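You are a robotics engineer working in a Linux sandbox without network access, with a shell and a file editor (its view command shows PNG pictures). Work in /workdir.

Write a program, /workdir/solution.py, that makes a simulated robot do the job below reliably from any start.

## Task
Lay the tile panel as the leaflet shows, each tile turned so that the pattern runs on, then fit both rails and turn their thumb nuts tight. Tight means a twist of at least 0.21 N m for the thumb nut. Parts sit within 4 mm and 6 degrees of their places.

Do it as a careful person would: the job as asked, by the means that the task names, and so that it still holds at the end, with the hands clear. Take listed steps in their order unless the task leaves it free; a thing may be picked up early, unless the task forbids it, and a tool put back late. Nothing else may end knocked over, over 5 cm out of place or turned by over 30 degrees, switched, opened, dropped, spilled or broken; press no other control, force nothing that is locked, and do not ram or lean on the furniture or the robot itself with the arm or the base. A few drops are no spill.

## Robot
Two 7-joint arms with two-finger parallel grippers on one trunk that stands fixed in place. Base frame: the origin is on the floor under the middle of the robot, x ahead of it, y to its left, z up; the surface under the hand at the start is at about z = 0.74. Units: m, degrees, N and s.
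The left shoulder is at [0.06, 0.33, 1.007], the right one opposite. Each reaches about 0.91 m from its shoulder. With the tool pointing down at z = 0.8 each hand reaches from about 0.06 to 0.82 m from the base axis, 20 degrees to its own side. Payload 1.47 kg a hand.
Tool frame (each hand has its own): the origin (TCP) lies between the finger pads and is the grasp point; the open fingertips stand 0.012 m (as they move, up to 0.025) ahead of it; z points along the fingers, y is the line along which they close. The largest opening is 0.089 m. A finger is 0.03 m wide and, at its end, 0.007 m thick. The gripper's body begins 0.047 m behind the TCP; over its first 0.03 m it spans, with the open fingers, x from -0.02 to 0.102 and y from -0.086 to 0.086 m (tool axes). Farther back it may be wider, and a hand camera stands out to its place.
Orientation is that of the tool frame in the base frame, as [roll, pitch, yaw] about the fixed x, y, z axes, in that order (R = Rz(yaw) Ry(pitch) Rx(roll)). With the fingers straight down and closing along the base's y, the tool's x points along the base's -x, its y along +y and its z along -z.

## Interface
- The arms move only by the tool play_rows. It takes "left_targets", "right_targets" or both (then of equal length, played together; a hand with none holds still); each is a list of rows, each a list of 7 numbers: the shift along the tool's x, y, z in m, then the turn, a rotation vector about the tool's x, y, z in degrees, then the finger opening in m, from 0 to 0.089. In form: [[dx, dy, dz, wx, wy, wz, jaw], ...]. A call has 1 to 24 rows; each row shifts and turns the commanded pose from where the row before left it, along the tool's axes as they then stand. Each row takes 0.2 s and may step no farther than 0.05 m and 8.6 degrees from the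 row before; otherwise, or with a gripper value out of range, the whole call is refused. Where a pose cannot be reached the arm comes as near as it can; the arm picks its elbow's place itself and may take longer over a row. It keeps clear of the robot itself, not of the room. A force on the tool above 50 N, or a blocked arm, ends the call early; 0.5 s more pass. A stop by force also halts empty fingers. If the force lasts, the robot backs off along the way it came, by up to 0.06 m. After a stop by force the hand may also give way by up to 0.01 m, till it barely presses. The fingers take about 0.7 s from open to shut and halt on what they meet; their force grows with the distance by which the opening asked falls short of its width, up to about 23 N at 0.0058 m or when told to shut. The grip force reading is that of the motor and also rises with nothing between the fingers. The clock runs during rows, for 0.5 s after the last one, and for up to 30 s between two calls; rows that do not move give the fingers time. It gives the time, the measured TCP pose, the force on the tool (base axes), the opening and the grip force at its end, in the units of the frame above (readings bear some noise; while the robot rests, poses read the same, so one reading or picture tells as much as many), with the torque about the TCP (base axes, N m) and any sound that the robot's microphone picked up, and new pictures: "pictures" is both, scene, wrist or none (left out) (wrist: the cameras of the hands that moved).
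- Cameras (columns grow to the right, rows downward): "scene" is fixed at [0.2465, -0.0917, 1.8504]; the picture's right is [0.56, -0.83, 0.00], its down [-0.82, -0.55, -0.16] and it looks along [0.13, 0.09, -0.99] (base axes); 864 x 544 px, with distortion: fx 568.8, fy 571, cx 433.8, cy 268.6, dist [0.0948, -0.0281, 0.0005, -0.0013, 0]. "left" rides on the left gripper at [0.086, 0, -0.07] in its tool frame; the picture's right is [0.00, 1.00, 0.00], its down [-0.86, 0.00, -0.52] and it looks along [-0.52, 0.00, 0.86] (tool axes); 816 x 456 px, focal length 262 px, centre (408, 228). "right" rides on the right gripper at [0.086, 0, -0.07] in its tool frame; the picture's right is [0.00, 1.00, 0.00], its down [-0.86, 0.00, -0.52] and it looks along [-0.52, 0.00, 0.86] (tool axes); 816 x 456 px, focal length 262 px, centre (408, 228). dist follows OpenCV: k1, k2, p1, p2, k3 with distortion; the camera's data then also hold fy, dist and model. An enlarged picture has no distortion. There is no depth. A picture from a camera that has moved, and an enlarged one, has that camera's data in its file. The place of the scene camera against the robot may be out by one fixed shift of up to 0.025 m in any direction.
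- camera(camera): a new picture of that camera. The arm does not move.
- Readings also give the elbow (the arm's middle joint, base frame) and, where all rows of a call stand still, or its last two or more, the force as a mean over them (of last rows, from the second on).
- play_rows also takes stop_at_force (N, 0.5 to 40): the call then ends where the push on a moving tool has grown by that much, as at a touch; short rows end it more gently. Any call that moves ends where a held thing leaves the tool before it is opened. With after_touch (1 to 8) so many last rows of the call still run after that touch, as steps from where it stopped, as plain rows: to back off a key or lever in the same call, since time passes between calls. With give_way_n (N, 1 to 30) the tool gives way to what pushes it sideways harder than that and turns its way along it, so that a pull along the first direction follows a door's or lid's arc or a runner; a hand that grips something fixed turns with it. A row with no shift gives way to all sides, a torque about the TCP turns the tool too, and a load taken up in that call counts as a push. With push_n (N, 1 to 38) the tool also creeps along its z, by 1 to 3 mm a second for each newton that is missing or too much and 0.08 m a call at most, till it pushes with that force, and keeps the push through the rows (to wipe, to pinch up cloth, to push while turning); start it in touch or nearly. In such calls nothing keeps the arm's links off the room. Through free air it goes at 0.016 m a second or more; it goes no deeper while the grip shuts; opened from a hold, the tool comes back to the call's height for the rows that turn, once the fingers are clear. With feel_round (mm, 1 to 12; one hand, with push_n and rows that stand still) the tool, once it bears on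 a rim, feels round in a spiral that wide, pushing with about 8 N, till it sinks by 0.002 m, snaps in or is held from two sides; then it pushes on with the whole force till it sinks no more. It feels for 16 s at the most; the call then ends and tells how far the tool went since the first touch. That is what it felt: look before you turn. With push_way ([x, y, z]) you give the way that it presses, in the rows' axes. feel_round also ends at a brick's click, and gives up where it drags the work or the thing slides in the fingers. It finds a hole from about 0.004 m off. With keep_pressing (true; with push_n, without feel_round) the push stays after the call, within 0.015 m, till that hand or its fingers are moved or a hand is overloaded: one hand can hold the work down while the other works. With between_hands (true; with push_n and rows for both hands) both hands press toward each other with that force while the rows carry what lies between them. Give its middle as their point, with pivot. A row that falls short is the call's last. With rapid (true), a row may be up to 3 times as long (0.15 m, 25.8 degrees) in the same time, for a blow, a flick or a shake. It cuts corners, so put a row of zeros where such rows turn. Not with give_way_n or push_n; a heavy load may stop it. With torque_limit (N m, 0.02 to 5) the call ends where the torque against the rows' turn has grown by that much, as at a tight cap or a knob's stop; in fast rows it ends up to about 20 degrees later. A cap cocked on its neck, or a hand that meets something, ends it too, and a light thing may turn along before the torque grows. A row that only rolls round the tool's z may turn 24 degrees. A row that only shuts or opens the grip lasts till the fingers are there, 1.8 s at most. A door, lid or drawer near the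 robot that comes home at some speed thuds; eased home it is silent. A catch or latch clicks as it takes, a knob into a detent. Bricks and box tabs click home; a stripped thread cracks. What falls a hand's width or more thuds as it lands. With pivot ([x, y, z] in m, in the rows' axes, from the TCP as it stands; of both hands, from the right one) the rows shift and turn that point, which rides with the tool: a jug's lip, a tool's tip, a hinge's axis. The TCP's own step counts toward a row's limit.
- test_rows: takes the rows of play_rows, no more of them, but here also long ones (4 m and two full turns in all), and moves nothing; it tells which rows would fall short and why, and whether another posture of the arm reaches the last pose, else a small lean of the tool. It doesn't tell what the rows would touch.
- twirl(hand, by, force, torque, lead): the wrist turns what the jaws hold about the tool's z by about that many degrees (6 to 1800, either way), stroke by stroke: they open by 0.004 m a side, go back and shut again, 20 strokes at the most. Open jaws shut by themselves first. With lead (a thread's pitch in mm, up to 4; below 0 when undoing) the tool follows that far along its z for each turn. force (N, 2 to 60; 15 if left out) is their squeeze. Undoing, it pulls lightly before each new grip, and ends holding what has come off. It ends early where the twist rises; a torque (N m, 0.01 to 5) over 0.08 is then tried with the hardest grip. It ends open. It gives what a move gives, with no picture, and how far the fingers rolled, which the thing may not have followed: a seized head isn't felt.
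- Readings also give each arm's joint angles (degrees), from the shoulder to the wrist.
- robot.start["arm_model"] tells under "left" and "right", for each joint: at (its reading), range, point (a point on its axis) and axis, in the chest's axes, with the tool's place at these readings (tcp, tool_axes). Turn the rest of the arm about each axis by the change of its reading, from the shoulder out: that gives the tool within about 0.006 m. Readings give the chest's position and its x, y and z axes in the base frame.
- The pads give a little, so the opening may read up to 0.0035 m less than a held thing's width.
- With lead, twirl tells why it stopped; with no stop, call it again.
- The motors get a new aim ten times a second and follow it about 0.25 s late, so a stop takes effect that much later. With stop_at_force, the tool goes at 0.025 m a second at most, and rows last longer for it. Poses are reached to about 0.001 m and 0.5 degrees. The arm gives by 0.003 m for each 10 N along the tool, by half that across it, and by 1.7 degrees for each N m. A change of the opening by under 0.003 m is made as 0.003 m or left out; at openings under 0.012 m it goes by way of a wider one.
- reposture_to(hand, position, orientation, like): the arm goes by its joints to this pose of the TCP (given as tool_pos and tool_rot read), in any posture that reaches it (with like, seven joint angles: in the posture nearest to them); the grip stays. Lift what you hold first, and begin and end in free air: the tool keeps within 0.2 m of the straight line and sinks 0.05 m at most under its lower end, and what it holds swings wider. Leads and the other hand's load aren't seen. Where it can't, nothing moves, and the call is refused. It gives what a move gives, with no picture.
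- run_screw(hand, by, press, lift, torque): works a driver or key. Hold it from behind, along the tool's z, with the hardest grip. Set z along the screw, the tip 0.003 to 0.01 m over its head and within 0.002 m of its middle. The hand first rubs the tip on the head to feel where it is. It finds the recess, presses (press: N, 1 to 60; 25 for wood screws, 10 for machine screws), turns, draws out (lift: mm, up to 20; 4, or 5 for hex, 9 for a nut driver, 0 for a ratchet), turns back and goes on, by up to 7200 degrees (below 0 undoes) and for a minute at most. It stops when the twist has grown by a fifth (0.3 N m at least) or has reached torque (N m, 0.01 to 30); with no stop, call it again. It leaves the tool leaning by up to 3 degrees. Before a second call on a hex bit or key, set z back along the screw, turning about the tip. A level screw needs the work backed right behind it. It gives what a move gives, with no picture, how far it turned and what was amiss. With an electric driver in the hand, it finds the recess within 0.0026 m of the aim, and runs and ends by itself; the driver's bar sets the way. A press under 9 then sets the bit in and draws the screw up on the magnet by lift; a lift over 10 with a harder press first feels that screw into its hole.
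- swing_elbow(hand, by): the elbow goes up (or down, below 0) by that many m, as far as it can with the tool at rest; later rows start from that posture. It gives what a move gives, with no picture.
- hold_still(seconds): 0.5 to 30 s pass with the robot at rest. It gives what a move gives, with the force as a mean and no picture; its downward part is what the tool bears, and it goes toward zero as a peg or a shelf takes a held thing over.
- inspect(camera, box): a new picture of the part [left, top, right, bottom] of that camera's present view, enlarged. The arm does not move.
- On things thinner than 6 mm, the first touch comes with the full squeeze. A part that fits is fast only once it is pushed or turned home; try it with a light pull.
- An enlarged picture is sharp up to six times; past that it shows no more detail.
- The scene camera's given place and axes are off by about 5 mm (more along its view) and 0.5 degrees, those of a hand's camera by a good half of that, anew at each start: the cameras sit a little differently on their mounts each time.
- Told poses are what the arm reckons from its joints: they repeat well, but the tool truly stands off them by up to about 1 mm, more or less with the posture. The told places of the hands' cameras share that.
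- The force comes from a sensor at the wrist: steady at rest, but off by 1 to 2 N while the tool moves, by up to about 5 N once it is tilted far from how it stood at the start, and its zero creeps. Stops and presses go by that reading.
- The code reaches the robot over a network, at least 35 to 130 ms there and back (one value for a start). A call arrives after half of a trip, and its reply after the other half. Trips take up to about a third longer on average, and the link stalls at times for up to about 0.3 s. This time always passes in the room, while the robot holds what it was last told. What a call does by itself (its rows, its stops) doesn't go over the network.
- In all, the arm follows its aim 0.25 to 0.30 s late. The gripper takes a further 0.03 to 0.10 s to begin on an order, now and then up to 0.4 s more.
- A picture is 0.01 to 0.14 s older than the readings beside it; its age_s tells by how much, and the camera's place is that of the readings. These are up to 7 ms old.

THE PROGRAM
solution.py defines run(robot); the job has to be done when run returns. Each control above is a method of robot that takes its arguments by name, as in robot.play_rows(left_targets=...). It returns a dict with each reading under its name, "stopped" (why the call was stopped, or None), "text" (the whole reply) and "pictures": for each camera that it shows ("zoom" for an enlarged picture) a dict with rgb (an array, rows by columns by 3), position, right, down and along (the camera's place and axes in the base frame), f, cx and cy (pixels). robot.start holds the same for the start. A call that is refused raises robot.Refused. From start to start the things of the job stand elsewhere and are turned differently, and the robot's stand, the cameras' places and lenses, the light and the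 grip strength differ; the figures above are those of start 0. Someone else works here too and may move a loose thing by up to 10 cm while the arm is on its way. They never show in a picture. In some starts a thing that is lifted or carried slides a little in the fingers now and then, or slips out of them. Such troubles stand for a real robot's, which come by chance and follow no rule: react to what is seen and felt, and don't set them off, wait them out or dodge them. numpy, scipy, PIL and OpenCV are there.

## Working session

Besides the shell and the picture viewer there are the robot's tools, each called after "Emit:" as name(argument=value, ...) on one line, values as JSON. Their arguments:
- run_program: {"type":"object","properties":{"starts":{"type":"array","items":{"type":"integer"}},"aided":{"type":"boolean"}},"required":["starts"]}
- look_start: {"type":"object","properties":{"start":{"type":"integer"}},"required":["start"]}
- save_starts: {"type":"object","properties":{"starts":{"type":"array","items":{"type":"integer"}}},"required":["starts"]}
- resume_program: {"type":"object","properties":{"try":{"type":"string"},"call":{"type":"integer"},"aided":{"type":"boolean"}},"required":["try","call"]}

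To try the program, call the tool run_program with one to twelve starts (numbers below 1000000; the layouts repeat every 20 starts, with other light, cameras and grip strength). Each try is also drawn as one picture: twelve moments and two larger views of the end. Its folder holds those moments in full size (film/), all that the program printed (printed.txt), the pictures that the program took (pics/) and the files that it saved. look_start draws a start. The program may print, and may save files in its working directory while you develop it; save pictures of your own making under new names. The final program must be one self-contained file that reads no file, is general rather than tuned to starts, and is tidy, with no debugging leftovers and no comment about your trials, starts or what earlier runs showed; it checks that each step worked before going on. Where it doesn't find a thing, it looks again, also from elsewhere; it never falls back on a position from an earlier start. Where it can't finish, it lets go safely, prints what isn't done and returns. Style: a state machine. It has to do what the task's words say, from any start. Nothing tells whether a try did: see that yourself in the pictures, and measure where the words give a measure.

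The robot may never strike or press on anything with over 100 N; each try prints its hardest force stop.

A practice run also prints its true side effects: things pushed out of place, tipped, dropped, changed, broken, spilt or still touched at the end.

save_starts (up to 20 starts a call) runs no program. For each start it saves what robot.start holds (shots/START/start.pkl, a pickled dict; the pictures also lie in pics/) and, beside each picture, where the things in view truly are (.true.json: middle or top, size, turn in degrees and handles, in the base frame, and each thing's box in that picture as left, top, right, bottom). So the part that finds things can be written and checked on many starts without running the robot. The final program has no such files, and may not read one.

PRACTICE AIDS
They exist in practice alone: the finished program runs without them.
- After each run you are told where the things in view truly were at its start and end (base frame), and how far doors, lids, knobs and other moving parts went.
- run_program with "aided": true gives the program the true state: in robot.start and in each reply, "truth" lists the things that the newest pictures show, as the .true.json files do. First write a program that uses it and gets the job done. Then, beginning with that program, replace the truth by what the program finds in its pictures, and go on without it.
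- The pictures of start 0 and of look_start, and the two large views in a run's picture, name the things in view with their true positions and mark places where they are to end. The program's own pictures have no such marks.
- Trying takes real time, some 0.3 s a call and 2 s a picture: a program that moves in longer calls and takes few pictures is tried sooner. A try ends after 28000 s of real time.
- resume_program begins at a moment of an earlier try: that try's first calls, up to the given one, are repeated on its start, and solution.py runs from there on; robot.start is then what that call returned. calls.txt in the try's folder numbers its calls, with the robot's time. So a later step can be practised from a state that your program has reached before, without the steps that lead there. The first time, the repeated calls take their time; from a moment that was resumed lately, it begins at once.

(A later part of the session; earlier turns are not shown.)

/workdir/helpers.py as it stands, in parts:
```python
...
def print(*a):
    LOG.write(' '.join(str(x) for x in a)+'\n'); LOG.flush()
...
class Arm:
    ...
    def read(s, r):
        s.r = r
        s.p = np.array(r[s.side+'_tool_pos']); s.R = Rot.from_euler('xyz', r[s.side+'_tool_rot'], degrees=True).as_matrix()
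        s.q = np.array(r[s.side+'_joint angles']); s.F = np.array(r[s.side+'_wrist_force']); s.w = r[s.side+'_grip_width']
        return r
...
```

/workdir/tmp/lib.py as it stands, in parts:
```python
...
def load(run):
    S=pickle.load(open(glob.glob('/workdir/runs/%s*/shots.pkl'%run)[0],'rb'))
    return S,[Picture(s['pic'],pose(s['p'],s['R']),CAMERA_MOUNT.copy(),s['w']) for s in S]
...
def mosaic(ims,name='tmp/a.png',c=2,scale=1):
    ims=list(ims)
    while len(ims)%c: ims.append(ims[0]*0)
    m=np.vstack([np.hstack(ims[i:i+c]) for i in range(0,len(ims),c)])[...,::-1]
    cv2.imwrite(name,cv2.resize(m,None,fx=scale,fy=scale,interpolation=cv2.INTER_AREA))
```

View /workdir/tmp/a.png

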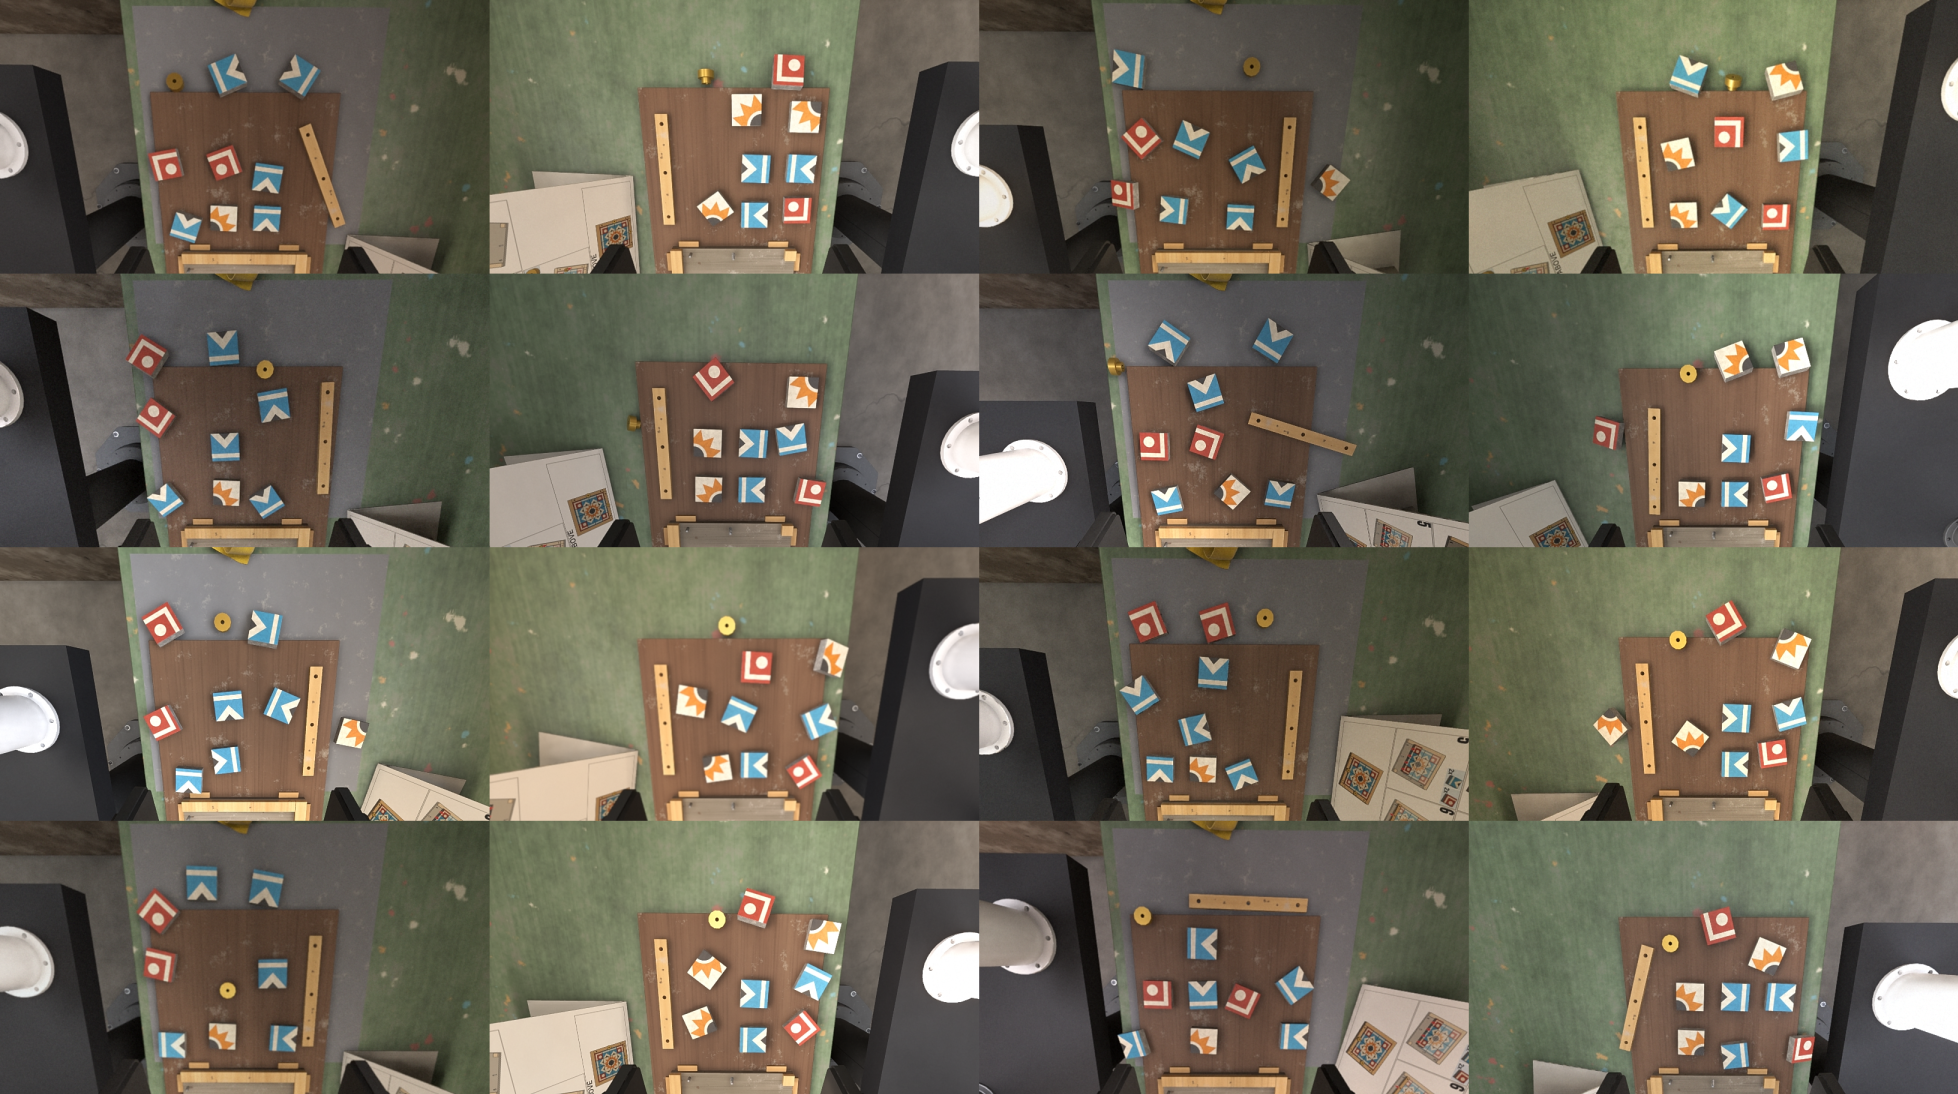

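View /workdir/tmp/b.png

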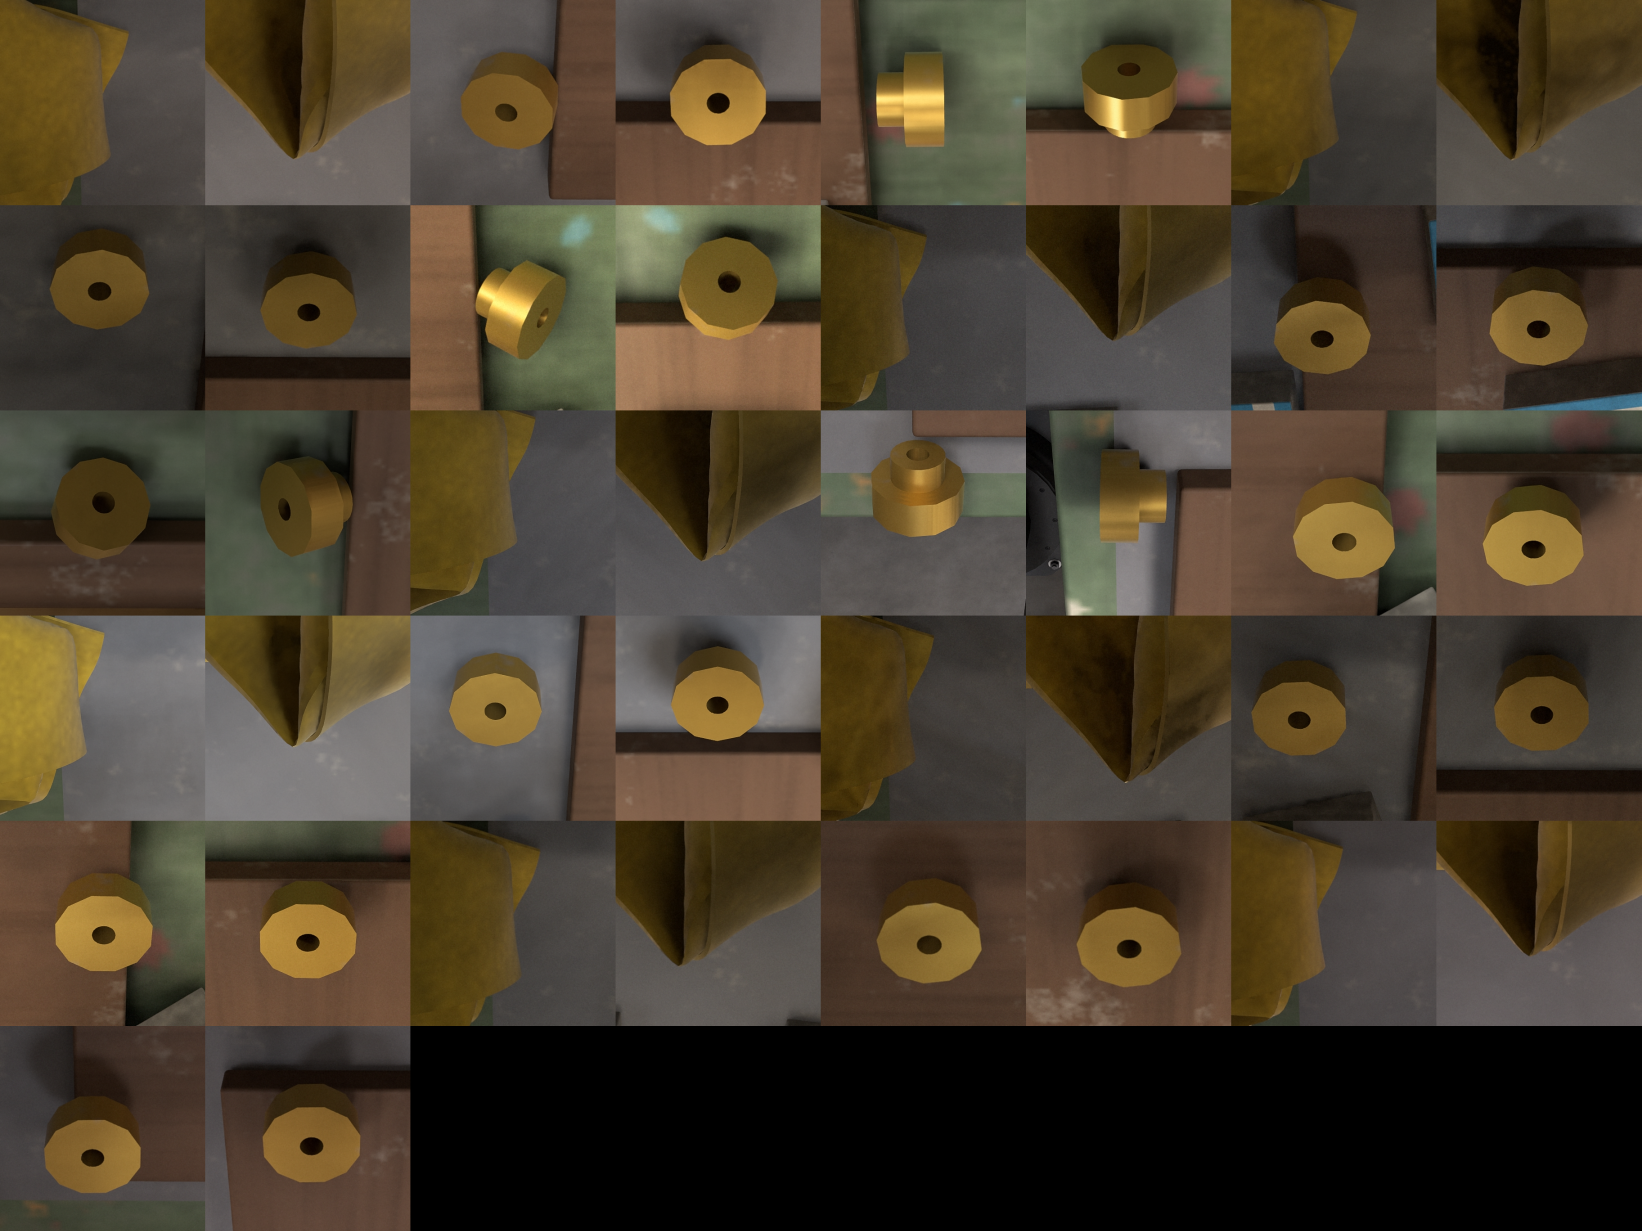

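```bash
cd /workdir && cat src/p1_geom.py src/p2_fit.py
```

```text
"""Lays the tile panel row by row, fits both rails and turns both thumb nuts tight.

Lengths are in metres and angles in degrees unless a name says otherwise.  A pose is a
4 x 4 matrix.  The panel's frame has its origin on the plate, in the middle of the tile
field, x toward the far fixed rail and y toward the left one.  Every loose part has its
origin in the middle of its top face, with z out of that face.
"""
import cv2
import numpy as np
from scipy.spatial.transform import Rotation

MM = 0.001
TABLE_Z = 0.74
BOARD_H, PLATE_H = 12 * MM, 12 * MM
BOARD_HALF = (0.165, 0.42)
FIELD = 101.5 * MM                    # half the width of the tile field
BAR_W, BAR_H = 22 * MM, 10 * MM       # the fixed rails and the corner block
PLATE = FIELD + BAR_W
POST_LINE, PIN_AT = 112.7 * MM, 85 * MM
STUD_H, PIN_H = 22 * MM, 13 * MM
TILE, TILE_H = 50 * MM, 16 * MM
RAIL_L, RAIL_W, RAIL_H, RAIL_BORE = 202 * MM, 21 * MM, 10 * MM, 3.5 * MM
NUT_R, NUT_DISC, NUT_H, NUT_BOSS, NUT_BORE = 14 * MM, 11 * MM, 19 * MM, 8 * MM, 3.2 * MM
NUT_FLATS = 27 * MM
NUT_TORQUE, NUT_LEAD_MM = 0.21, 1.0
JAW_OPEN = 0.089
COLOURS = ("red", "blue", "orange")


# ---------------------------------------------------------------- geometry

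def rotv(v):
    return cv2.Rodrigues(np.asarray(v, float).reshape(3, 1))[0]


def logr(R):
    return Rotation.from_matrix(R).as_rotvec()


def rz(deg):
    return rotv([0, 0, np.radians(deg)])


def ry(deg):
    return rotv([0, np.radians(deg), 0])


def pose(p=(0, 0, 0), R=None):
    T = np.eye(4)
    T[:3, 3] = p
    if R is not None:
        T[:3, :3] = R
    return T


def inv(T):
    return pose(-T[:3, :3].T @ T[:3, 3], T[:3, :3].T)


def apply(T, P):
    return np.asarray(P, float) @ T[:3, :3].T + T[:3, 3]


def shifted(T, d):
    return pose(T[:3, 3] + d, T[:3, :3])


def nudged(T, x):
    """T moved by x[:3] and turned by x[3:6] (radians), both along its own axes."""
    return T @ pose(x[:3], rotv(x[3:6]))


def yaw_of(T):
    return np.degrees(np.arctan2(T[1, 0] - T[0, 1], T[0, 0] + T[1, 1]))


def tilt_of(T):
    return np.degrees(np.arccos(np.clip(T[2, 2], -1, 1)))


def turn_between(A, B):
    return np.degrees(np.linalg.norm(logr(A[:3, :3].T @ B[:3, :3])))


def apart(A, B):
    return np.linalg.norm(A[:2, 3] - B[:2, 3])


def unit(v):
    return v / np.maximum(np.linalg.norm(v, axis=-1, keepdims=True), 1e-12)


def wrap(deg, period=360):
    return (deg + period / 2) % period - period / 2


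def grid(*axes):
    return np.stack(np.meshgrid(*axes, indexing="ij"), -1).reshape(-1, len(axes))


UP = np.array([0.0, 0.0, 1.0])
FLIP = np.diag([1.0, -1.0, -1.0])     # a tool that points down, its camera toward +x


def hand_axes(heading, lean=0.0):
    """A downward tool with its camera toward heading; lean raises the camera's side."""
    return rz(heading) @ ry(-lean) @ FLIP


# ---------------------------------------------------------------- pictures and edge fitting

CAMERA_MOUNT = pose([0.086, 0, -0.07], ry(-31.14) @ rz(90))


class Picture:
    """A hand camera's picture with the pose of the tool that took it."""

    def __init__(self, shot, tool, mount, jaw):
        self.f, self.centre = shot["f"], np.array([shot["cx"], shot["cy"]])
        rgb = np.asarray(shot["rgb"])
        self.rgb = cv2.GaussianBlur(rgb.astype(np.float32), (0, 0), 0.7)
        self.size = np.array(rgb.shape[1::-1])
        self.tool, self.mount, self.jaw = tool, mount, jaw
        self.blurs = {}

    def blurred(self, sigma):
        if sigma not in self.blurs:
            self.blurs[sigma] = cv2.GaussianBlur(self.rgb, (0, 0), sigma)
        return self.blurs[sigma]

    @property
    def camera(self):
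        return self.tool @ self.mount

    def project(self, P, camera=None):
        C = apply(inv(self.camera if camera is None else camera), P)
        return self.f * C[..., :2] / np.maximum(C[..., 2:], 1e-3) + self.centre - 0.5

    def on_plane(self, uv, z):
        ray = np.append((np.asarray(uv) + 0.5 - self.centre) / self.f, 1)
        ray, eye = self.camera[:3, :3] @ ray, self.camera[:3, 3]
        return eye + ray * (z - eye[2]) / ray[2]

    def shows(self, P, margin=3):
        """Which points lie in the picture and are not behind a finger."""
        uv = self.project(P)
        inside = np.all((uv > margin) & (uv < self.size - 1 - margin), -1)
        eye = self.mount[:3, 3]
        ray = apply(inv(self.tool), P) - eye
        for x in (0.016, 0.0, -0.016):
            share = (x - eye[0]) / np.minimum(ray[..., 0], -1e-9)
            hit = eye + ray * share[..., None]
            back = tip_reach(self.jaw) + 1.5 * MM - hit[..., 2]
            out = np.abs(hit[..., 1]) - self.jaw / 2
            wide = np.where(back < 0.018, 0.009, 0.016 + 0.6 * np.maximum(back - 0.035, 0))
            inner = np.where(back < 0.045, -1.5 * MM, -0.03)
            inside &= ~((share < 1) & (back > 0) & (out > inner) & (out < wide))
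        return inside

    def sample(self, uv, image=None):
        image = self.rgb if image is None else image
        flat = np.float32(uv).reshape(-1, uv.shape[-2], 2)
        out = cv2.remap(image, flat, None, cv2.INTER_LINEAR, borderMode=cv2.BORDER_REPLICATE)
        return out.reshape(uv.shape[:-1] + image.shape[2:])

    def scale_at(self, p):
        """Pixels for one metre at the point p."""
        return self.f / np.linalg.norm(self.camera[:3, 3] - p)


def tip_reach(jaw):
    """How far the fingertips stand ahead of the TCP at an opening."""
    return np.interp(jaw, [0, 0.015, 0.027, 0.05, 0.06, 0.07, 0.08, 0.089],
                     [0.0249, 0.0255, 0.0253, 0.0231, 0.0213, 0.0189, 0.0158, 0.0124])


def edge(a, b, tone, step):
    """Rows of (point, direction, tone) along a to b; the tone is stronger on the left."""
    a, b = (np.append(p, 0.0)[:3] for p in (a, b))
    n = max(1, int(np.linalg.norm(b - a) / step))
    t = (np.arange(n) + 1) / (n + 1)
    return np.hstack([a + t[:, None] * (b - a), np.tile(np.r_[unit(b - a), tone], (n, 1))])


def chain(points, tone, step):
    return np.vstack([edge(a, b, tone, step) for a, b in zip(points, points[1:])])


def arc(centre, radius, tone, n, first=0, last=360):
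    """Like edge, anticlockwise round a centre; the tone is stronger inside."""
    a = np.radians(first + (last - first) * (np.arange(n) + 0.5) / n)
    out = np.c_[np.cos(a), np.sin(a), 0 * a]
    return np.hstack([np.append(centre, 0.0)[:3] + radius * out, np.cross(UP, out),
                      np.tile(tone, (n, 1))])


def find_edges(pic, T, edges, reach):
    """Searches across each model edge for its step in the picture.

    Returns the model points, the picture's normals, the pixels found and their weights.
    """
    P = apply(T, edges[:, :3])
    scale = pic.scale_at(T[:3, 3])
    keep = pic.shows(P)
    edges, P = edges[keep], P[keep]
    if len(P) == 0:
        return np.zeros((0, 3)), np.zeros((0, 2)), np.zeros((0, 2)), np.zeros(0)
    uv = pic.project(P)
    along = unit(pic.project(P + 1e-4 * edges[:, 3:6] @ T[:3, :3].T) - uv)
    left = np.c_[along[:, 1], -along[:, 0]]
    span = max(reach * scale, 2.0)
    step = max(0.5, span / 24)
    s = np.arange(-np.ceil(span / step) - 3, np.ceil(span / step) + 4) * step
    line = uv[:, None] + s[None, :, None] * left[:, None]
    side = max(1.0, 0.4 * MM * scale) * along[:, None]
    colours = sum(pic.sample(line + k * side) for k in (-1, 0, 1)) / 3
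    tone = np.einsum("nsc,nc->ns", colours, edges[:, 6:9])
    rise = tone[:, 4:] + tone[:, 3:-1] - tone[:, 1:-3] - tone[:, :-4]
    s = s[2:-2]
    k = 1 + np.argmax((rise * (1 - 0.4 * (s / s[-1]) ** 2))[:, 1:-1], 1)
    lo, peak, hi = (rise[np.arange(len(k)), k + j] for j in (-1, 0, 1))
    fine = np.clip(0.5 * (lo - hi) / np.minimum(lo - 2 * peak + hi, -1e-6), -1, 1)
    weight = np.clip(peak / max(0.6 * np.percentile(peak, 75), 6.0), 0, 1) ** 2
    return edges[:, :3], left, uv + (s[k] + fine * step)[:, None] * left, weight


def least_squares(residuals, x, slack, weight, width):
    """Robust Gauss-Newton; slack is how far each unknown is expected to stray from zero."""
    for _ in range(3):
        r = residuals(x)
        J = np.stack([(residuals(x + 1e-6 * e) - r) / 1e-6 for e in np.eye(len(x))], 1)
        w = weight / (1 + (r / width) ** 2) ** 2 / width ** 2
        H = J.T @ (J * w[:, None]) + np.diag(1 / slack ** 2)
        x = x - np.linalg.solve(H, J.T @ (w * r) + x / slack ** 2)
    return x


def fit_pose(pics, model, T, reaches, shift=0.01, lift=0.01, lean=20.0, turn=20.0, mount=None):
    """Moves the pose T until the edges of model(eye) lie on the steps in the pictures.

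    With mount (slack in metres and degrees), the camera's seat on the hand is fitted too.
    Returns the pose, the share of the model's edges that agree, and the camera's seat.
    """
    slack = [shift, shift, lift, *np.radians([lean, lean, turn]), 0.3]
    if mount:
        slack += [mount[0]] * 3 + [np.radians(mount[1])] * 3
    x = np.zeros(len(slack))
    seat = pics[0].mount.copy()

    def seat_at(x):
        return nudged(seat, x[7:]) if mount else seat

    def residuals(x):
        at, mounted = nudged(T, x), seat_at(x)
        return np.concatenate([
            np.sum(n * (pic.project(apply(at, P), pic.tool @ (mounted if mount else pic.mount))
                        - uv), 1) + x[6] for pic, (P, n, uv, _) in zip(pics, found)])

    for reach in reaches:
        at = nudged(T, x)
        if mount:
            for pic in pics:
                pic.mount = seat_at(x)
        found = [find_edges(pic, at, model(apply(inv(at), pic.camera[:3, 3])), reach)
                 for pic in pics]
        weight = np.concatenate([f[3] for f in found])
        if len(weight) < 12:
            return T, 0.0, seat
        scale = np.concatenate([np.full(len(f[3]), pic.scale_at(at[:3, 3]))
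                                for pic, f in zip(pics, found)])
        x = least_squares(residuals, x, np.array(slack), weight,
                          np.maximum(0.45 * reach * scale, 0.7))
    near = np.abs(residuals(x)) < np.maximum(0.45 * reaches[-1] * scale, 0.7)
    return nudged(T, x), float(np.mean(near & (weight > 0.1))), seat_at(x)


def likeness(pic, look, poses):
    """Correlation of the picture with a look (points, colours, blur), for a stack of poses."""
    points, colours, blur = look
    image = pic.blurred(round(max(0.5, blur * pic.scale_at(poses[:, :3, 3].mean(0))) * 2) / 2)
    wanted, out = unit((colours - colours.mean(0)).ravel()), []
    for part in np.array_split(poses, 1 + len(poses) // 2000):
        P = points @ part[:, :3, :3].transpose(0, 2, 1) + part[:, None, :3, 3]
        seen = pic.sample(pic.project(P), image)
        out.append(unit((seen - seen.mean(1, keepdims=True)).reshape(len(part), -1)) @ wanted)
    return np.concatenate(out)


def variants(T, shifts, turns):
    """T under every one of the shifts and rotation vectors (degrees), along its own axes."""
    out = np.tile(np.eye(4), (len(shifts), len(turns), 1, 1))
    out[:, :, :3, 3] = np.asarray(shifts)[:, None]
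    out[:, :, :3, :3] = Rotation.from_rotvec(turns, degrees=True).as_matrix()
    return T @ out.reshape(-1, 4, 4)


def climb(score, T, shift, turn, rounds, free=(1, 1, 0, 1, 1, 1)):
    """Pattern search for the pose near T that scores best."""
    steps = np.vstack([np.zeros(6), np.diag(free), -np.diag(free)]).astype(float)
    for _ in range(rounds):
        for _ in range(12):
            tries = np.array([nudged(T, s * np.repeat([shift, np.radians(turn)], 3))
                              for s in steps])
            scores = score(tries)
            T = tries[np.argmax(scores)]
            if np.argmax(scores) == 0:
                break
        shift, turn = shift / 2, turn / 2
    return T, scores.max()


def blobs(pic, mask, z, least, most, close=0.0):
    """Patches of a mask whose area on the plane z is in range: (middle, pixels) each."""
    mask = mask.astype(np.uint8)
    if close:
        k = 1 + 2 * int(close * pic.f / max(pic.camera[2, 3] - z, 0.05) / 2)
        mask = cv2.morphologyEx(mask, cv2.MORPH_CLOSE, np.ones((k, k), np.uint8))
    n, labels, stats, middles = cv2.connectedComponentsWithStats(mask)
    for i in range(1, n):
        if stats[i, 4] < 12:
            continue
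        p, a, b = (pic.on_plane(middles[i] + d, z) for d in ((0, 0), (1, 0), (0, 1)))
        area = stats[i, 4] * abs(np.cross(a - p, b - p)[2])
        if least < area < most and np.linalg.norm(p[:2] - pic.camera[:2, 3]) < 0.5:
            yield p, np.argwhere(labels == i)[:, ::-1]
```

```bash
cd /workdir && cat src/p3_tile.py src/p4_frame.py helpers.py tmp/lib.py tmp/survey_main.py; ls runs tmp
```

```text
# ---------------------------------------------------------------- tiles
# A tile's +x side (blue) or +x+y corner (red, orange) belongs toward the panel's rim.

STRIPE = (11.35 * MM, 19.1 * MM)
DOT_AT, DOT_R = -8.65 * MM, 9.65 * MM
WEDGES = ((1.95 * MM, 24.95 * MM), (-14.2 * MM, 9.9 * MM))     # apex x, half of the base
SUN_R, HALO_R, VALLEY_R, RAY_R = 18.8 * MM, 23.9 * MM, 34.2 * MM, 51.2 * MM
PAINT = {"red": (185, 72, 58), "blue": (92, 168, 208), "orange": (228, 142, 52),
         "white": (240, 230, 208), "dark": (80, 78, 76), "wood": (240, 196, 122),
         "plate": (168, 153, 128), "board": (132, 96, 72)}


def star():
    a = np.radians(np.arange(0, 91, 15))
    r = np.where(np.arange(7) % 2, RAY_R, VALLEY_R)
    return np.c_[r * np.cos(a), r * np.sin(a)] - TILE / 2


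def tile_edges(colour):
    def tone(inner, outer):
        return unit(np.subtract(PAINT[inner], PAINT[outer]).astype(float))

    h, step = TILE / 2, 2.2 * MM
    white, paint = tone("white", colour), tone(colour, "white")
    if colour == "red":
        parts = [chain([(s, -h), (s, s), (-h, s)], t, step)
                 for s, t in zip(STRIPE, (paint, white))]
        parts.append(arc((DOT_AT, DOT_AT), DOT_R, white, 32))
    elif colour == "blue":
        parts = [edge((s, -h), (s, h), t, step) for s, t in zip(STRIPE, (paint, white))]
        parts += [chain([(-h, -base), (apex, 0), (-h, base)], t, step)
                  for (apex, base), t in zip(WEDGES, (white, tone("dark", "white")))]
    else:
        parts = [chain(star(), paint, step), arc((-h, -h), HALO_R, white, 16, 4, 86),
                 arc((-h, -h), SUN_R, tone("dark", "white"), 14, 4, 86)]
    edges = np.vstack(parts)
    return edges[np.abs(edges[:, :2]).max(1) < h - 1.5 * MM]


def tile_look(colour, n=14):
    """An n x n grid of points on a tile's top face and the colours round them."""
    fine = 8 * n
    x, y = grid(*[(np.arange(fine) + 0.5 - fine / 2) * (TILE - 3 * MM) / fine] * 2).T
    face = np.tile(np.float32(PAINT[colour]), (len(x), 1))
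    if colour == "red":
        rim = np.maximum(x, y)
        face[(rim > STRIPE[0]) & (rim < STRIPE[1])] = PAINT["white"]
        face[np.hypot(x - DOT_AT, y - DOT_AT) < DOT_R] = PAINT["white"]
    elif colour == "blue":
        face[(x > STRIPE[0]) & (x < STRIPE[1])] = PAINT["white"]
        for (apex, base), paint in zip(WEDGES, ("white", "dark")):
            face[np.abs(y) < (apex - x) * base / (apex + TILE / 2)] = PAINT[paint]
    else:
        r = np.hypot(x + TILE / 2, y + TILE / 2)
        a = np.degrees(np.arctan2(y + TILE / 2, x + TILE / 2))
        rim = 1 / np.interp(a, np.arange(0, 91, 15), 1 / np.hypot(*(star() + TILE / 2).T))
        face[(r > rim) | (r < HALO_R)] = PAINT["white"]
        face[r < SUN_R] = PAINT["dark"]
    points = np.c_[x, y, 0 * x].reshape(n, 8, n, 8, 3).mean((1, 3)).reshape(-1, 3)
    return points, face.reshape(n, 8, n, 8, 3).mean((1, 3)).reshape(-1, 3), 1.1 * MM


TILE_EDGES = {c: tile_edges(c) for c in COLOURS}
TILE_LOOKS = {c: tile_look(c) for c in COLOURS}


def fit_tile(pic, colour, T, rough=True, **slack):
    """Refines a tile's pose; gives None where the picture doesn't bear it out."""
    if rough:
        T, match = climb(lambda Ts: likeness(pic, TILE_LOOKS[colour], Ts), T, 2 * MM, 6, 2,
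                         (1,) * 6)
        if match < 0.7:
            return None
    T, agree, _ = fit_pose([pic], lambda eye: TILE_EDGES[colour], T,
                           [2.5 * MM, 1.5 * MM, MM, 0.7 * MM], **slack)
    if agree < 0.75 or likeness(pic, TILE_LOOKS[colour], T[None])[0] < 0.85:
        return None
    return T


def paint_masks(pic):
    r, g, b = np.moveaxis(pic.rgb + 4, -1, 0)
    return {"red": (r > 1.75 * g) & (b > 0.62 * g) & (r > 50),
            "blue": (b > 1.3 * r) & (g > 1.15 * r) & (b > 50),
            "orange": (r > 1.3 * g) & (b < 0.56 * g) & (r > 70)}


def find_tiles(pic, z, colours=COLOURS):
    """All tiles whose top face the picture shows, as (colour, pose); z is their usual height."""
    found = []
    masks = paint_masks(pic)
    shifts = grid(*[np.arange(-12, 13, 4) * MM] * 2, [0])
    turns = grid([0], [0], np.arange(-180, 180, 12))
    for colour in colours:
        for p, _ in blobs(pic, masks[colour], z, 3e-4, 0.012):
            if any(np.linalg.norm(p[:2] - T[:2, 3]) < 0.024 for _, T in found):
                continue
            tries = variants(pose(p), shifts, turns)
            scores = likeness(pic, TILE_LOOKS[colour], tries)
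            for k in np.argsort(-scores)[:3]:
                T = fit_tile(pic, colour, tries[k], lift=0.02) if scores[k] > 0.45 else None
                if T is not None and abs(T[2, 3] - z) < 0.045 and tilt_of(T) < 50:
                    if all(np.linalg.norm(T[:3, 3] - U[:3, 3]) > 0.014 for _, U in found):
                        found.append((colour, T))
                    break
    return found


# ---------------------------------------------------------------- the frame

WOOD_TONE, PLATE_TONE = unit(np.array([1, 0.7, 0.1])), unit(np.array([0.4, 0.6, 0.6]))


def frame_look():
    points = grid(*[np.array([-138, -112.5, -88, -55, -20, 20, 55, 88, 112.5, 138]) * MM] * 2, [0])
    far, near = points[:, :2].max(1), points[:, :2].min(1)
    colours = np.tile(np.float32(PAINT["plate"]), (len(points), 1))
    wood = (far > FIELD) | (far < -FIELD)
    colours[wood], points[wood, 2] = PAINT["wood"], BAR_H
    board = np.maximum(far, -near) > PLATE
    colours[board], points[board, 2] = PAINT["board"], 0
    keep = ~board | (np.abs(points[:, :2]).min(1) < 0.07)
    return points[keep], colours[keep], 4 * MM


def frame_edges(eye):
    """The frame's outline and the top edges of its bars, without the parts beside cleats."""
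    o, f, h, step = PLATE - 0.1 * MM, FIELD + 0.15 * MM, BAR_H, 4 * MM
    return np.vstack([
        edge((o, -0.07, h), (o, 0.07, h), WOOD_TONE, step),
        edge((0.07, o, h), (-0.07, o, h), WOOD_TONE, step),
        edge((f, 0.09, h), (f, -0.09, h), WOOD_TONE, 2 * step),
        edge((-0.09, f, h), (0.09, f, h), WOOD_TONE, 2 * step),
        edge((-o, 0.07, 0), (-o, -0.07, 0), PLATE_TONE, step),
        edge((-0.07, -o, 0), (0.07, -o, 0), PLATE_TONE, step)])


FRAME_LOOK = frame_look()


def find_frame(pic):
    z = TABLE_Z + BOARD_H + PLATE_H
    tries = variants(pose(), grid(np.arange(0.3, 0.7, 0.01), np.arange(-0.3, 0.3, 0.01), [z]),
                     grid([0], [0], np.arange(-40, 41, 8)))
    T = tries[np.argmax(likeness(pic, FRAME_LOOK, tries))]
    T, match = climb(lambda Ts: likeness(pic, FRAME_LOOK, Ts), T, 4 * MM, 3, 2, (1, 1, 0, 0, 0, 1))
    T, agree, _ = fit_pose([pic], frame_edges, T, np.array([8, 5, 3, 2, 1.5]) * MM,
                           lean=1.0)
    return pose(T[:3, 3], rz(yaw_of(T))) if match > 0.7 and agree > 0.6 else None
import numpy as np, cv2, pickle
from scipy.spatial.transform import Rotation as Rot
np.set_printoptions(precision=4, suppress=True, linewidth=160)

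LOG=open('log.txt','w')
def print(*a):
    LOG.write(' '.join(str(x) for x in a)+'\n'); LOG.flush()
SHOTS=[]
def rotv(v):
    return cv2.Rodrigues(np.asarray(v, float).reshape(3, 1))[0]
def logr(R):
    return Rot.from_matrix(R).as_rotvec()
def rz(d): return rotv([0, 0, np.radians(d)])
def ry(d): return rotv([0, np.radians(d), 0])
def rx(d): return rotv([np.radians(d), 0, 0])
DOWN = np.diag([-1.0, 1.0, -1.0])
def down(yaw, pitch=0.0):
    return rz(yaw) @ ry(pitch) @ DOWN
CAM = np.array([0.086, 0, -0.07])

class Arm:
    def __init__(s, robot, side):
        s.robot, s.side = robot, side
        m = robot.start['arm_model'][side]
        s.q0 = np.radians(m['at']); s.lim = np.radians(m['range'])
        s.pt = np.array(m['point']) + robot.start['chest position']; s.ax = np.array(m['axis'])
        s.tcp0 = np.array(m['tcp']) + robot.start['chest position']; s.R0 = np.array(m['tool_axes']).T
        s.jaw = 0.089
        s.read(robot.start)
    def read(s, r):
        s.r = r
        s.p = np.array(r[s.side+'_tool_pos']); s.R = Rot.from_euler('xyz', r[s.side+'_tool_rot'], degrees=True).as_matrix()
        s.q = np.array(r[s.side+'_joint angles']); s.F = np.array(r[s.side+'_wrist_force']); s.w = r[s.side+'_grip_width']
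        return r
    def fk(s, q):
        R, t = np.eye(3), np.zeros(3); A = []; P = []
        for i in range(7):
            A.append(R @ s.ax[i]); P.append(R @ s.pt[i] + t)
            Ri = rotv(s.ax[i] * (q[i] - s.q0[i]))
            t = R @ (s.pt[i] - Ri @ s.pt[i]) + t; R = R @ Ri
        p = R @ s.tcp0 + t
        A = np.array(A); P = np.array(P)
        return p, R @ s.R0, np.vstack([np.cross(A, p - P).T, A.T])
    def ik(s, p, R):
        d = np.array(p) - s.pt[0]
        az = np.arctan2(d[1], d[0]) * s.ax[0][2]
        q = np.array([az, 0.2, 0, 1.5, 0, 1.3, 0.0])
        for it in range(80):
            pp, RR, J = s.fk(q)
            if it == 0:
                x = RR.T @ R[:, 0]; q[6] = np.arctan2(x[1], x[0]) * np.sign(J[3:, 6] @ RR[:, 2]); continue
            e = np.r_[p - pp, 0.3 * logr(R @ RR.T), -0.02 * q[2]]
            JJ = np.vstack([J[:3], 0.3 * J[3:], 0.02 * np.eye(7)[2]])
            dq = np.linalg.solve(JJ.T @ JJ + 1e-4 * np.eye(7), JJ.T @ e)
            q += dq * min(1, 0.4 / max(1e-9, np.abs(dq).max()))
            q[6] = (q[6] + np.pi) % (2 * np.pi) - np.pi
            q[:6] = np.clip(q[:6], s.lim[:6, 0] + .05, s.lim[:6, 1] - .05)
            if np.abs(dq).max() < 1e-3: break
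        return np.degrees(q), np.linalg.norm(e[:6])
    def rep(s, tag, p, R):
        print(s.side, tag, 't', s.r['time'], np.array(p), 'err mm', np.round((s.p - p) * 1e3, 1), 'deg', np.round(np.degrees(logr(s.R @ R.T)), 1), s.q, s.F, s.w, s.r['stopped'])
    def go(s, p, R):
        p = np.array(p, float)
        q, e = s.ik(p, R)
        try:
            s.read(s.robot.reposture_to(hand=s.side, position=p.tolist(), orientation=Rot.from_matrix(R).as_euler('xyz', degrees=True).tolist(), like=q.tolist()))
        except s.robot.Refused as ex:
            print('refused', ex, q, e); return False
        s.rep('go %s %.4f' % (np.round(q), e), p, R)
        return True
    def rows(s, p, R, jaw, step=0.045, ang=8):
        rv = logr(s.R.T @ R)
        n = int(max(1, np.ceil(np.linalg.norm(p - s.p) / step), np.ceil(np.degrees(np.linalg.norm(rv)) / ang)))
        return [[*map(float, (s.R @ rotv(rv * i / n)).T @ (p - s.p) / n), *map(float, np.degrees(rv) / n), jaw] for i in range(n)]
    def move(s, p=None, R=None, jaw=None, step=0.045, still=0, **kw):
        p = s.p if p is None else np.array(p, float)
        R = s.R if R is None else R
        s.jaw = jaw = s.jaw if jaw is None else jaw
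        rows = s.rows(p, R, jaw, step) + [[0, 0, 0, 0, 0, 0, jaw]] * still
        for i in range(0, len(rows), 24):
            r = s.read(s.robot.play_rows(**{s.side + '_targets': rows[i:i + 24]}, **kw))
            if r['stopped']: break
        s.rep('move', p, R)
        return r
    def cam_at(s, c, yaw, pitch):
        R = down(yaw, pitch)
        return np.array(c) - R @ CAM, R
    def shot(s, box=None, tag=''):
        r = s.robot.camera(camera=s.side) if box is None else s.robot.inspect(camera=s.side, box=box)
        pic = r['pictures'][s.side if box is None else 'zoom']
        SHOTS.append(dict(pic=pic, p=s.p, R=s.R, side=s.side, truth=r.get('truth'), tag=tag, w=s.w))
        pickle.dump(SHOTS, open('shots.pkl','wb'))
        return r
    def aim(s, target, yaw, pitch, dist, off=0.0):
        """camera looks at target, `off` degrees above the optical axis"""
        R = down(yaw, pitch)
        a = np.radians(31.14 - off)
        d = R @ np.array([-np.sin(a), 0, np.cos(a)])
        return np.array(target) - d * dist - R @ CAM, R
    def zoom_on(s, target, half, tag=''):
        c = s.R.T @ (np.array(target) - s.p) - CAM
        x, y, z = c[1], c @ [-0.856, 0, -0.517], c @ [-0.517, 0, 0.856]
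        u, v, h = 408 + 262.4 * x / z, 228 + 262.4 * y / z, 262.4 * half / z
        box = [max(0, u - h * 1.79), max(0, v - h), min(816, u + h * 1.79), min(456, v + h)]
        return s.shot([int(b) for b in box], tag)
    def rest(s, t=0.5):
        s.read(s.robot.hold_still(seconds=t))
import glob, pickle, time, sys, json
for _f in sorted(glob.glob('/workdir/src/p[1-6]*.py')): exec(compile(open(_f).read(),_f,'exec'))
np.set_printoptions(precision=2, suppress=True, linewidth=170)
def load(run):
    S=pickle.load(open(glob.glob('/workdir/runs/%s*/shots.pkl'%run)[0],'rb'))
    return S,[Picture(s['pic'],pose(s['p'],s['R']),CAMERA_MOUNT.copy(),s['w']) for s in S]
def draw(pic,items,im=None):
    im=np.clip(pic.rgb,0,255).astype(np.uint8).copy() if im is None else im
    for T,E,col in items:
        for u in pic.project(apply(T,E[:,:3])): 
            if np.abs(u).max()<5000: cv2.circle(im,(int(u[0]*8),int(u[1]*8)),5,col,-1,cv2.LINE_AA,3)
    return im
def mosaic(ims,name='tmp/a.png',c=2,scale=1):
    ims=list(ims)
    while len(ims)%c: ims.append(ims[0]*0)
    m=np.vstack([np.hstack(ims[i:i+c]) for i in range(0,len(ims),c)])[...,::-1]
    cv2.imwrite(name,cv2.resize(m,None,fx=scale,fy=scale,interpolation=cv2.INTER_AREA))

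def run(robot):
    arms={'left':Arm(robot,'left'),'right':Arm(robot,'right')}
    def look(A,t,h,lean,dist,off=15):
        ok=A.go(*A.aim(t,h+180,lean,dist,off)); A.move(still=1); return ok
    def pic(A): 
        s=SHOTS[-1]; return Picture(s['pic'],pose(s['p'],s['R']),CAMERA_MOUNT.copy(),s['w'])
    arms['left'].go([0.3,0.55,1.05], hand_axes(0)); arms['right'].go([0.3,-0.55,1.05], hand_axes(0))
    robot.camera(camera='scene')
    for side,sg in (('left',1),('right',-1)):
        A=arms[side]
        look(A,[0.48,0.05*sg+0.03,0.76],0,16,0.42); A.shot([130,0,686,310],'find')
        F=find_frame(pic(A)); print('frame',F)
        for h,dy in ((90,0.03),(-90,0.03),(0,0.1)):
            look(A,apply(F,[0,dy*sg,0]),h,12,0.3); A.shot([100,0,716,344],'calib')
        if side=='left':
            look(A,apply(F,[0.1,0.1,0]),90,16,0.42); A.shot(None,'leaflet')
        look(A,apply(F,[0,0.34*sg,0]),90*sg,16,0.42); A.shot([130,0,686,310],'survey')
        p=pic(A); r,g,b=np.moveaxis(p.rgb+4,-1,0)
        tiles=find_tiles(p,0.768)
        m=(b<0.52*g)&(r>1.0*g)&(r<1.6*g)
        c=[q for q,_ in blobs(p,m,0.76,2.5e-4,1.3e-3,0.006) if all(np.linalg.norm(q[:2]-T[:2,3])>0.03 for _,T in tiles) and np.abs(apply(inv(F),q)[:2]).max()>0.15]
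        print('nuts',c)
        for q in c[:2]:
            for h in (0,90*sg):
                look(A,q,h,0,0.17,-8); A.zoom_on(q,0.03,'nut')
        A.go([0.3,0.55*sg,1.05], hand_axes(0))
runs:
002_start1
003_start0
004_start0
004_start1
004_start2
004_start3
004_start4
004_start5
004_start6
004_start7
005_start0
006_start0
007_start0
008_start1
009_start0
009_start2
009_start3
009_start4
009_start5
009_start6
009_start7

tmp:
a.png
b.png
c.png
lib.py
m1.py
m2.py
m3.py
seat0.pkl
survey_main.py
t1.py
t2.py
t3.py
t4.py
t5.py
```

```bash
cd /workdir && cat > tmp/t6.py <<'E'
exec(open('/workdir/tmp/lib.py').read())
runs=['009_start0','008_start1']+['009_start%d'%i for i in range(2,8)]
ims=[]
for r in runs:
    S,P=load(r)
    f=[i for i,s in enumerate(S) if s['tag']=='find']
    l=[i for i,s in enumerate(S) if s['tag']=='leaflet']
    ims.append(S[l[0]]['pic']['rgb']); ims.append(S[f[1]]['pic']['rgb'])
    names=set()
    for s in S:
        for t in (s['truth'] or []):
            if 'tile' not in t['name'] and t['name'] not in names:
                names.add(t['name']); 
                if r==runs[0] or 'leaf' in t['name']: print(r,{k:v for k,v in t.items() if k!='box'})
mosaic(ims,'tmp/a.png',4,0.55)
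E
python tmp/t6.py
```

```text
(no output)
```

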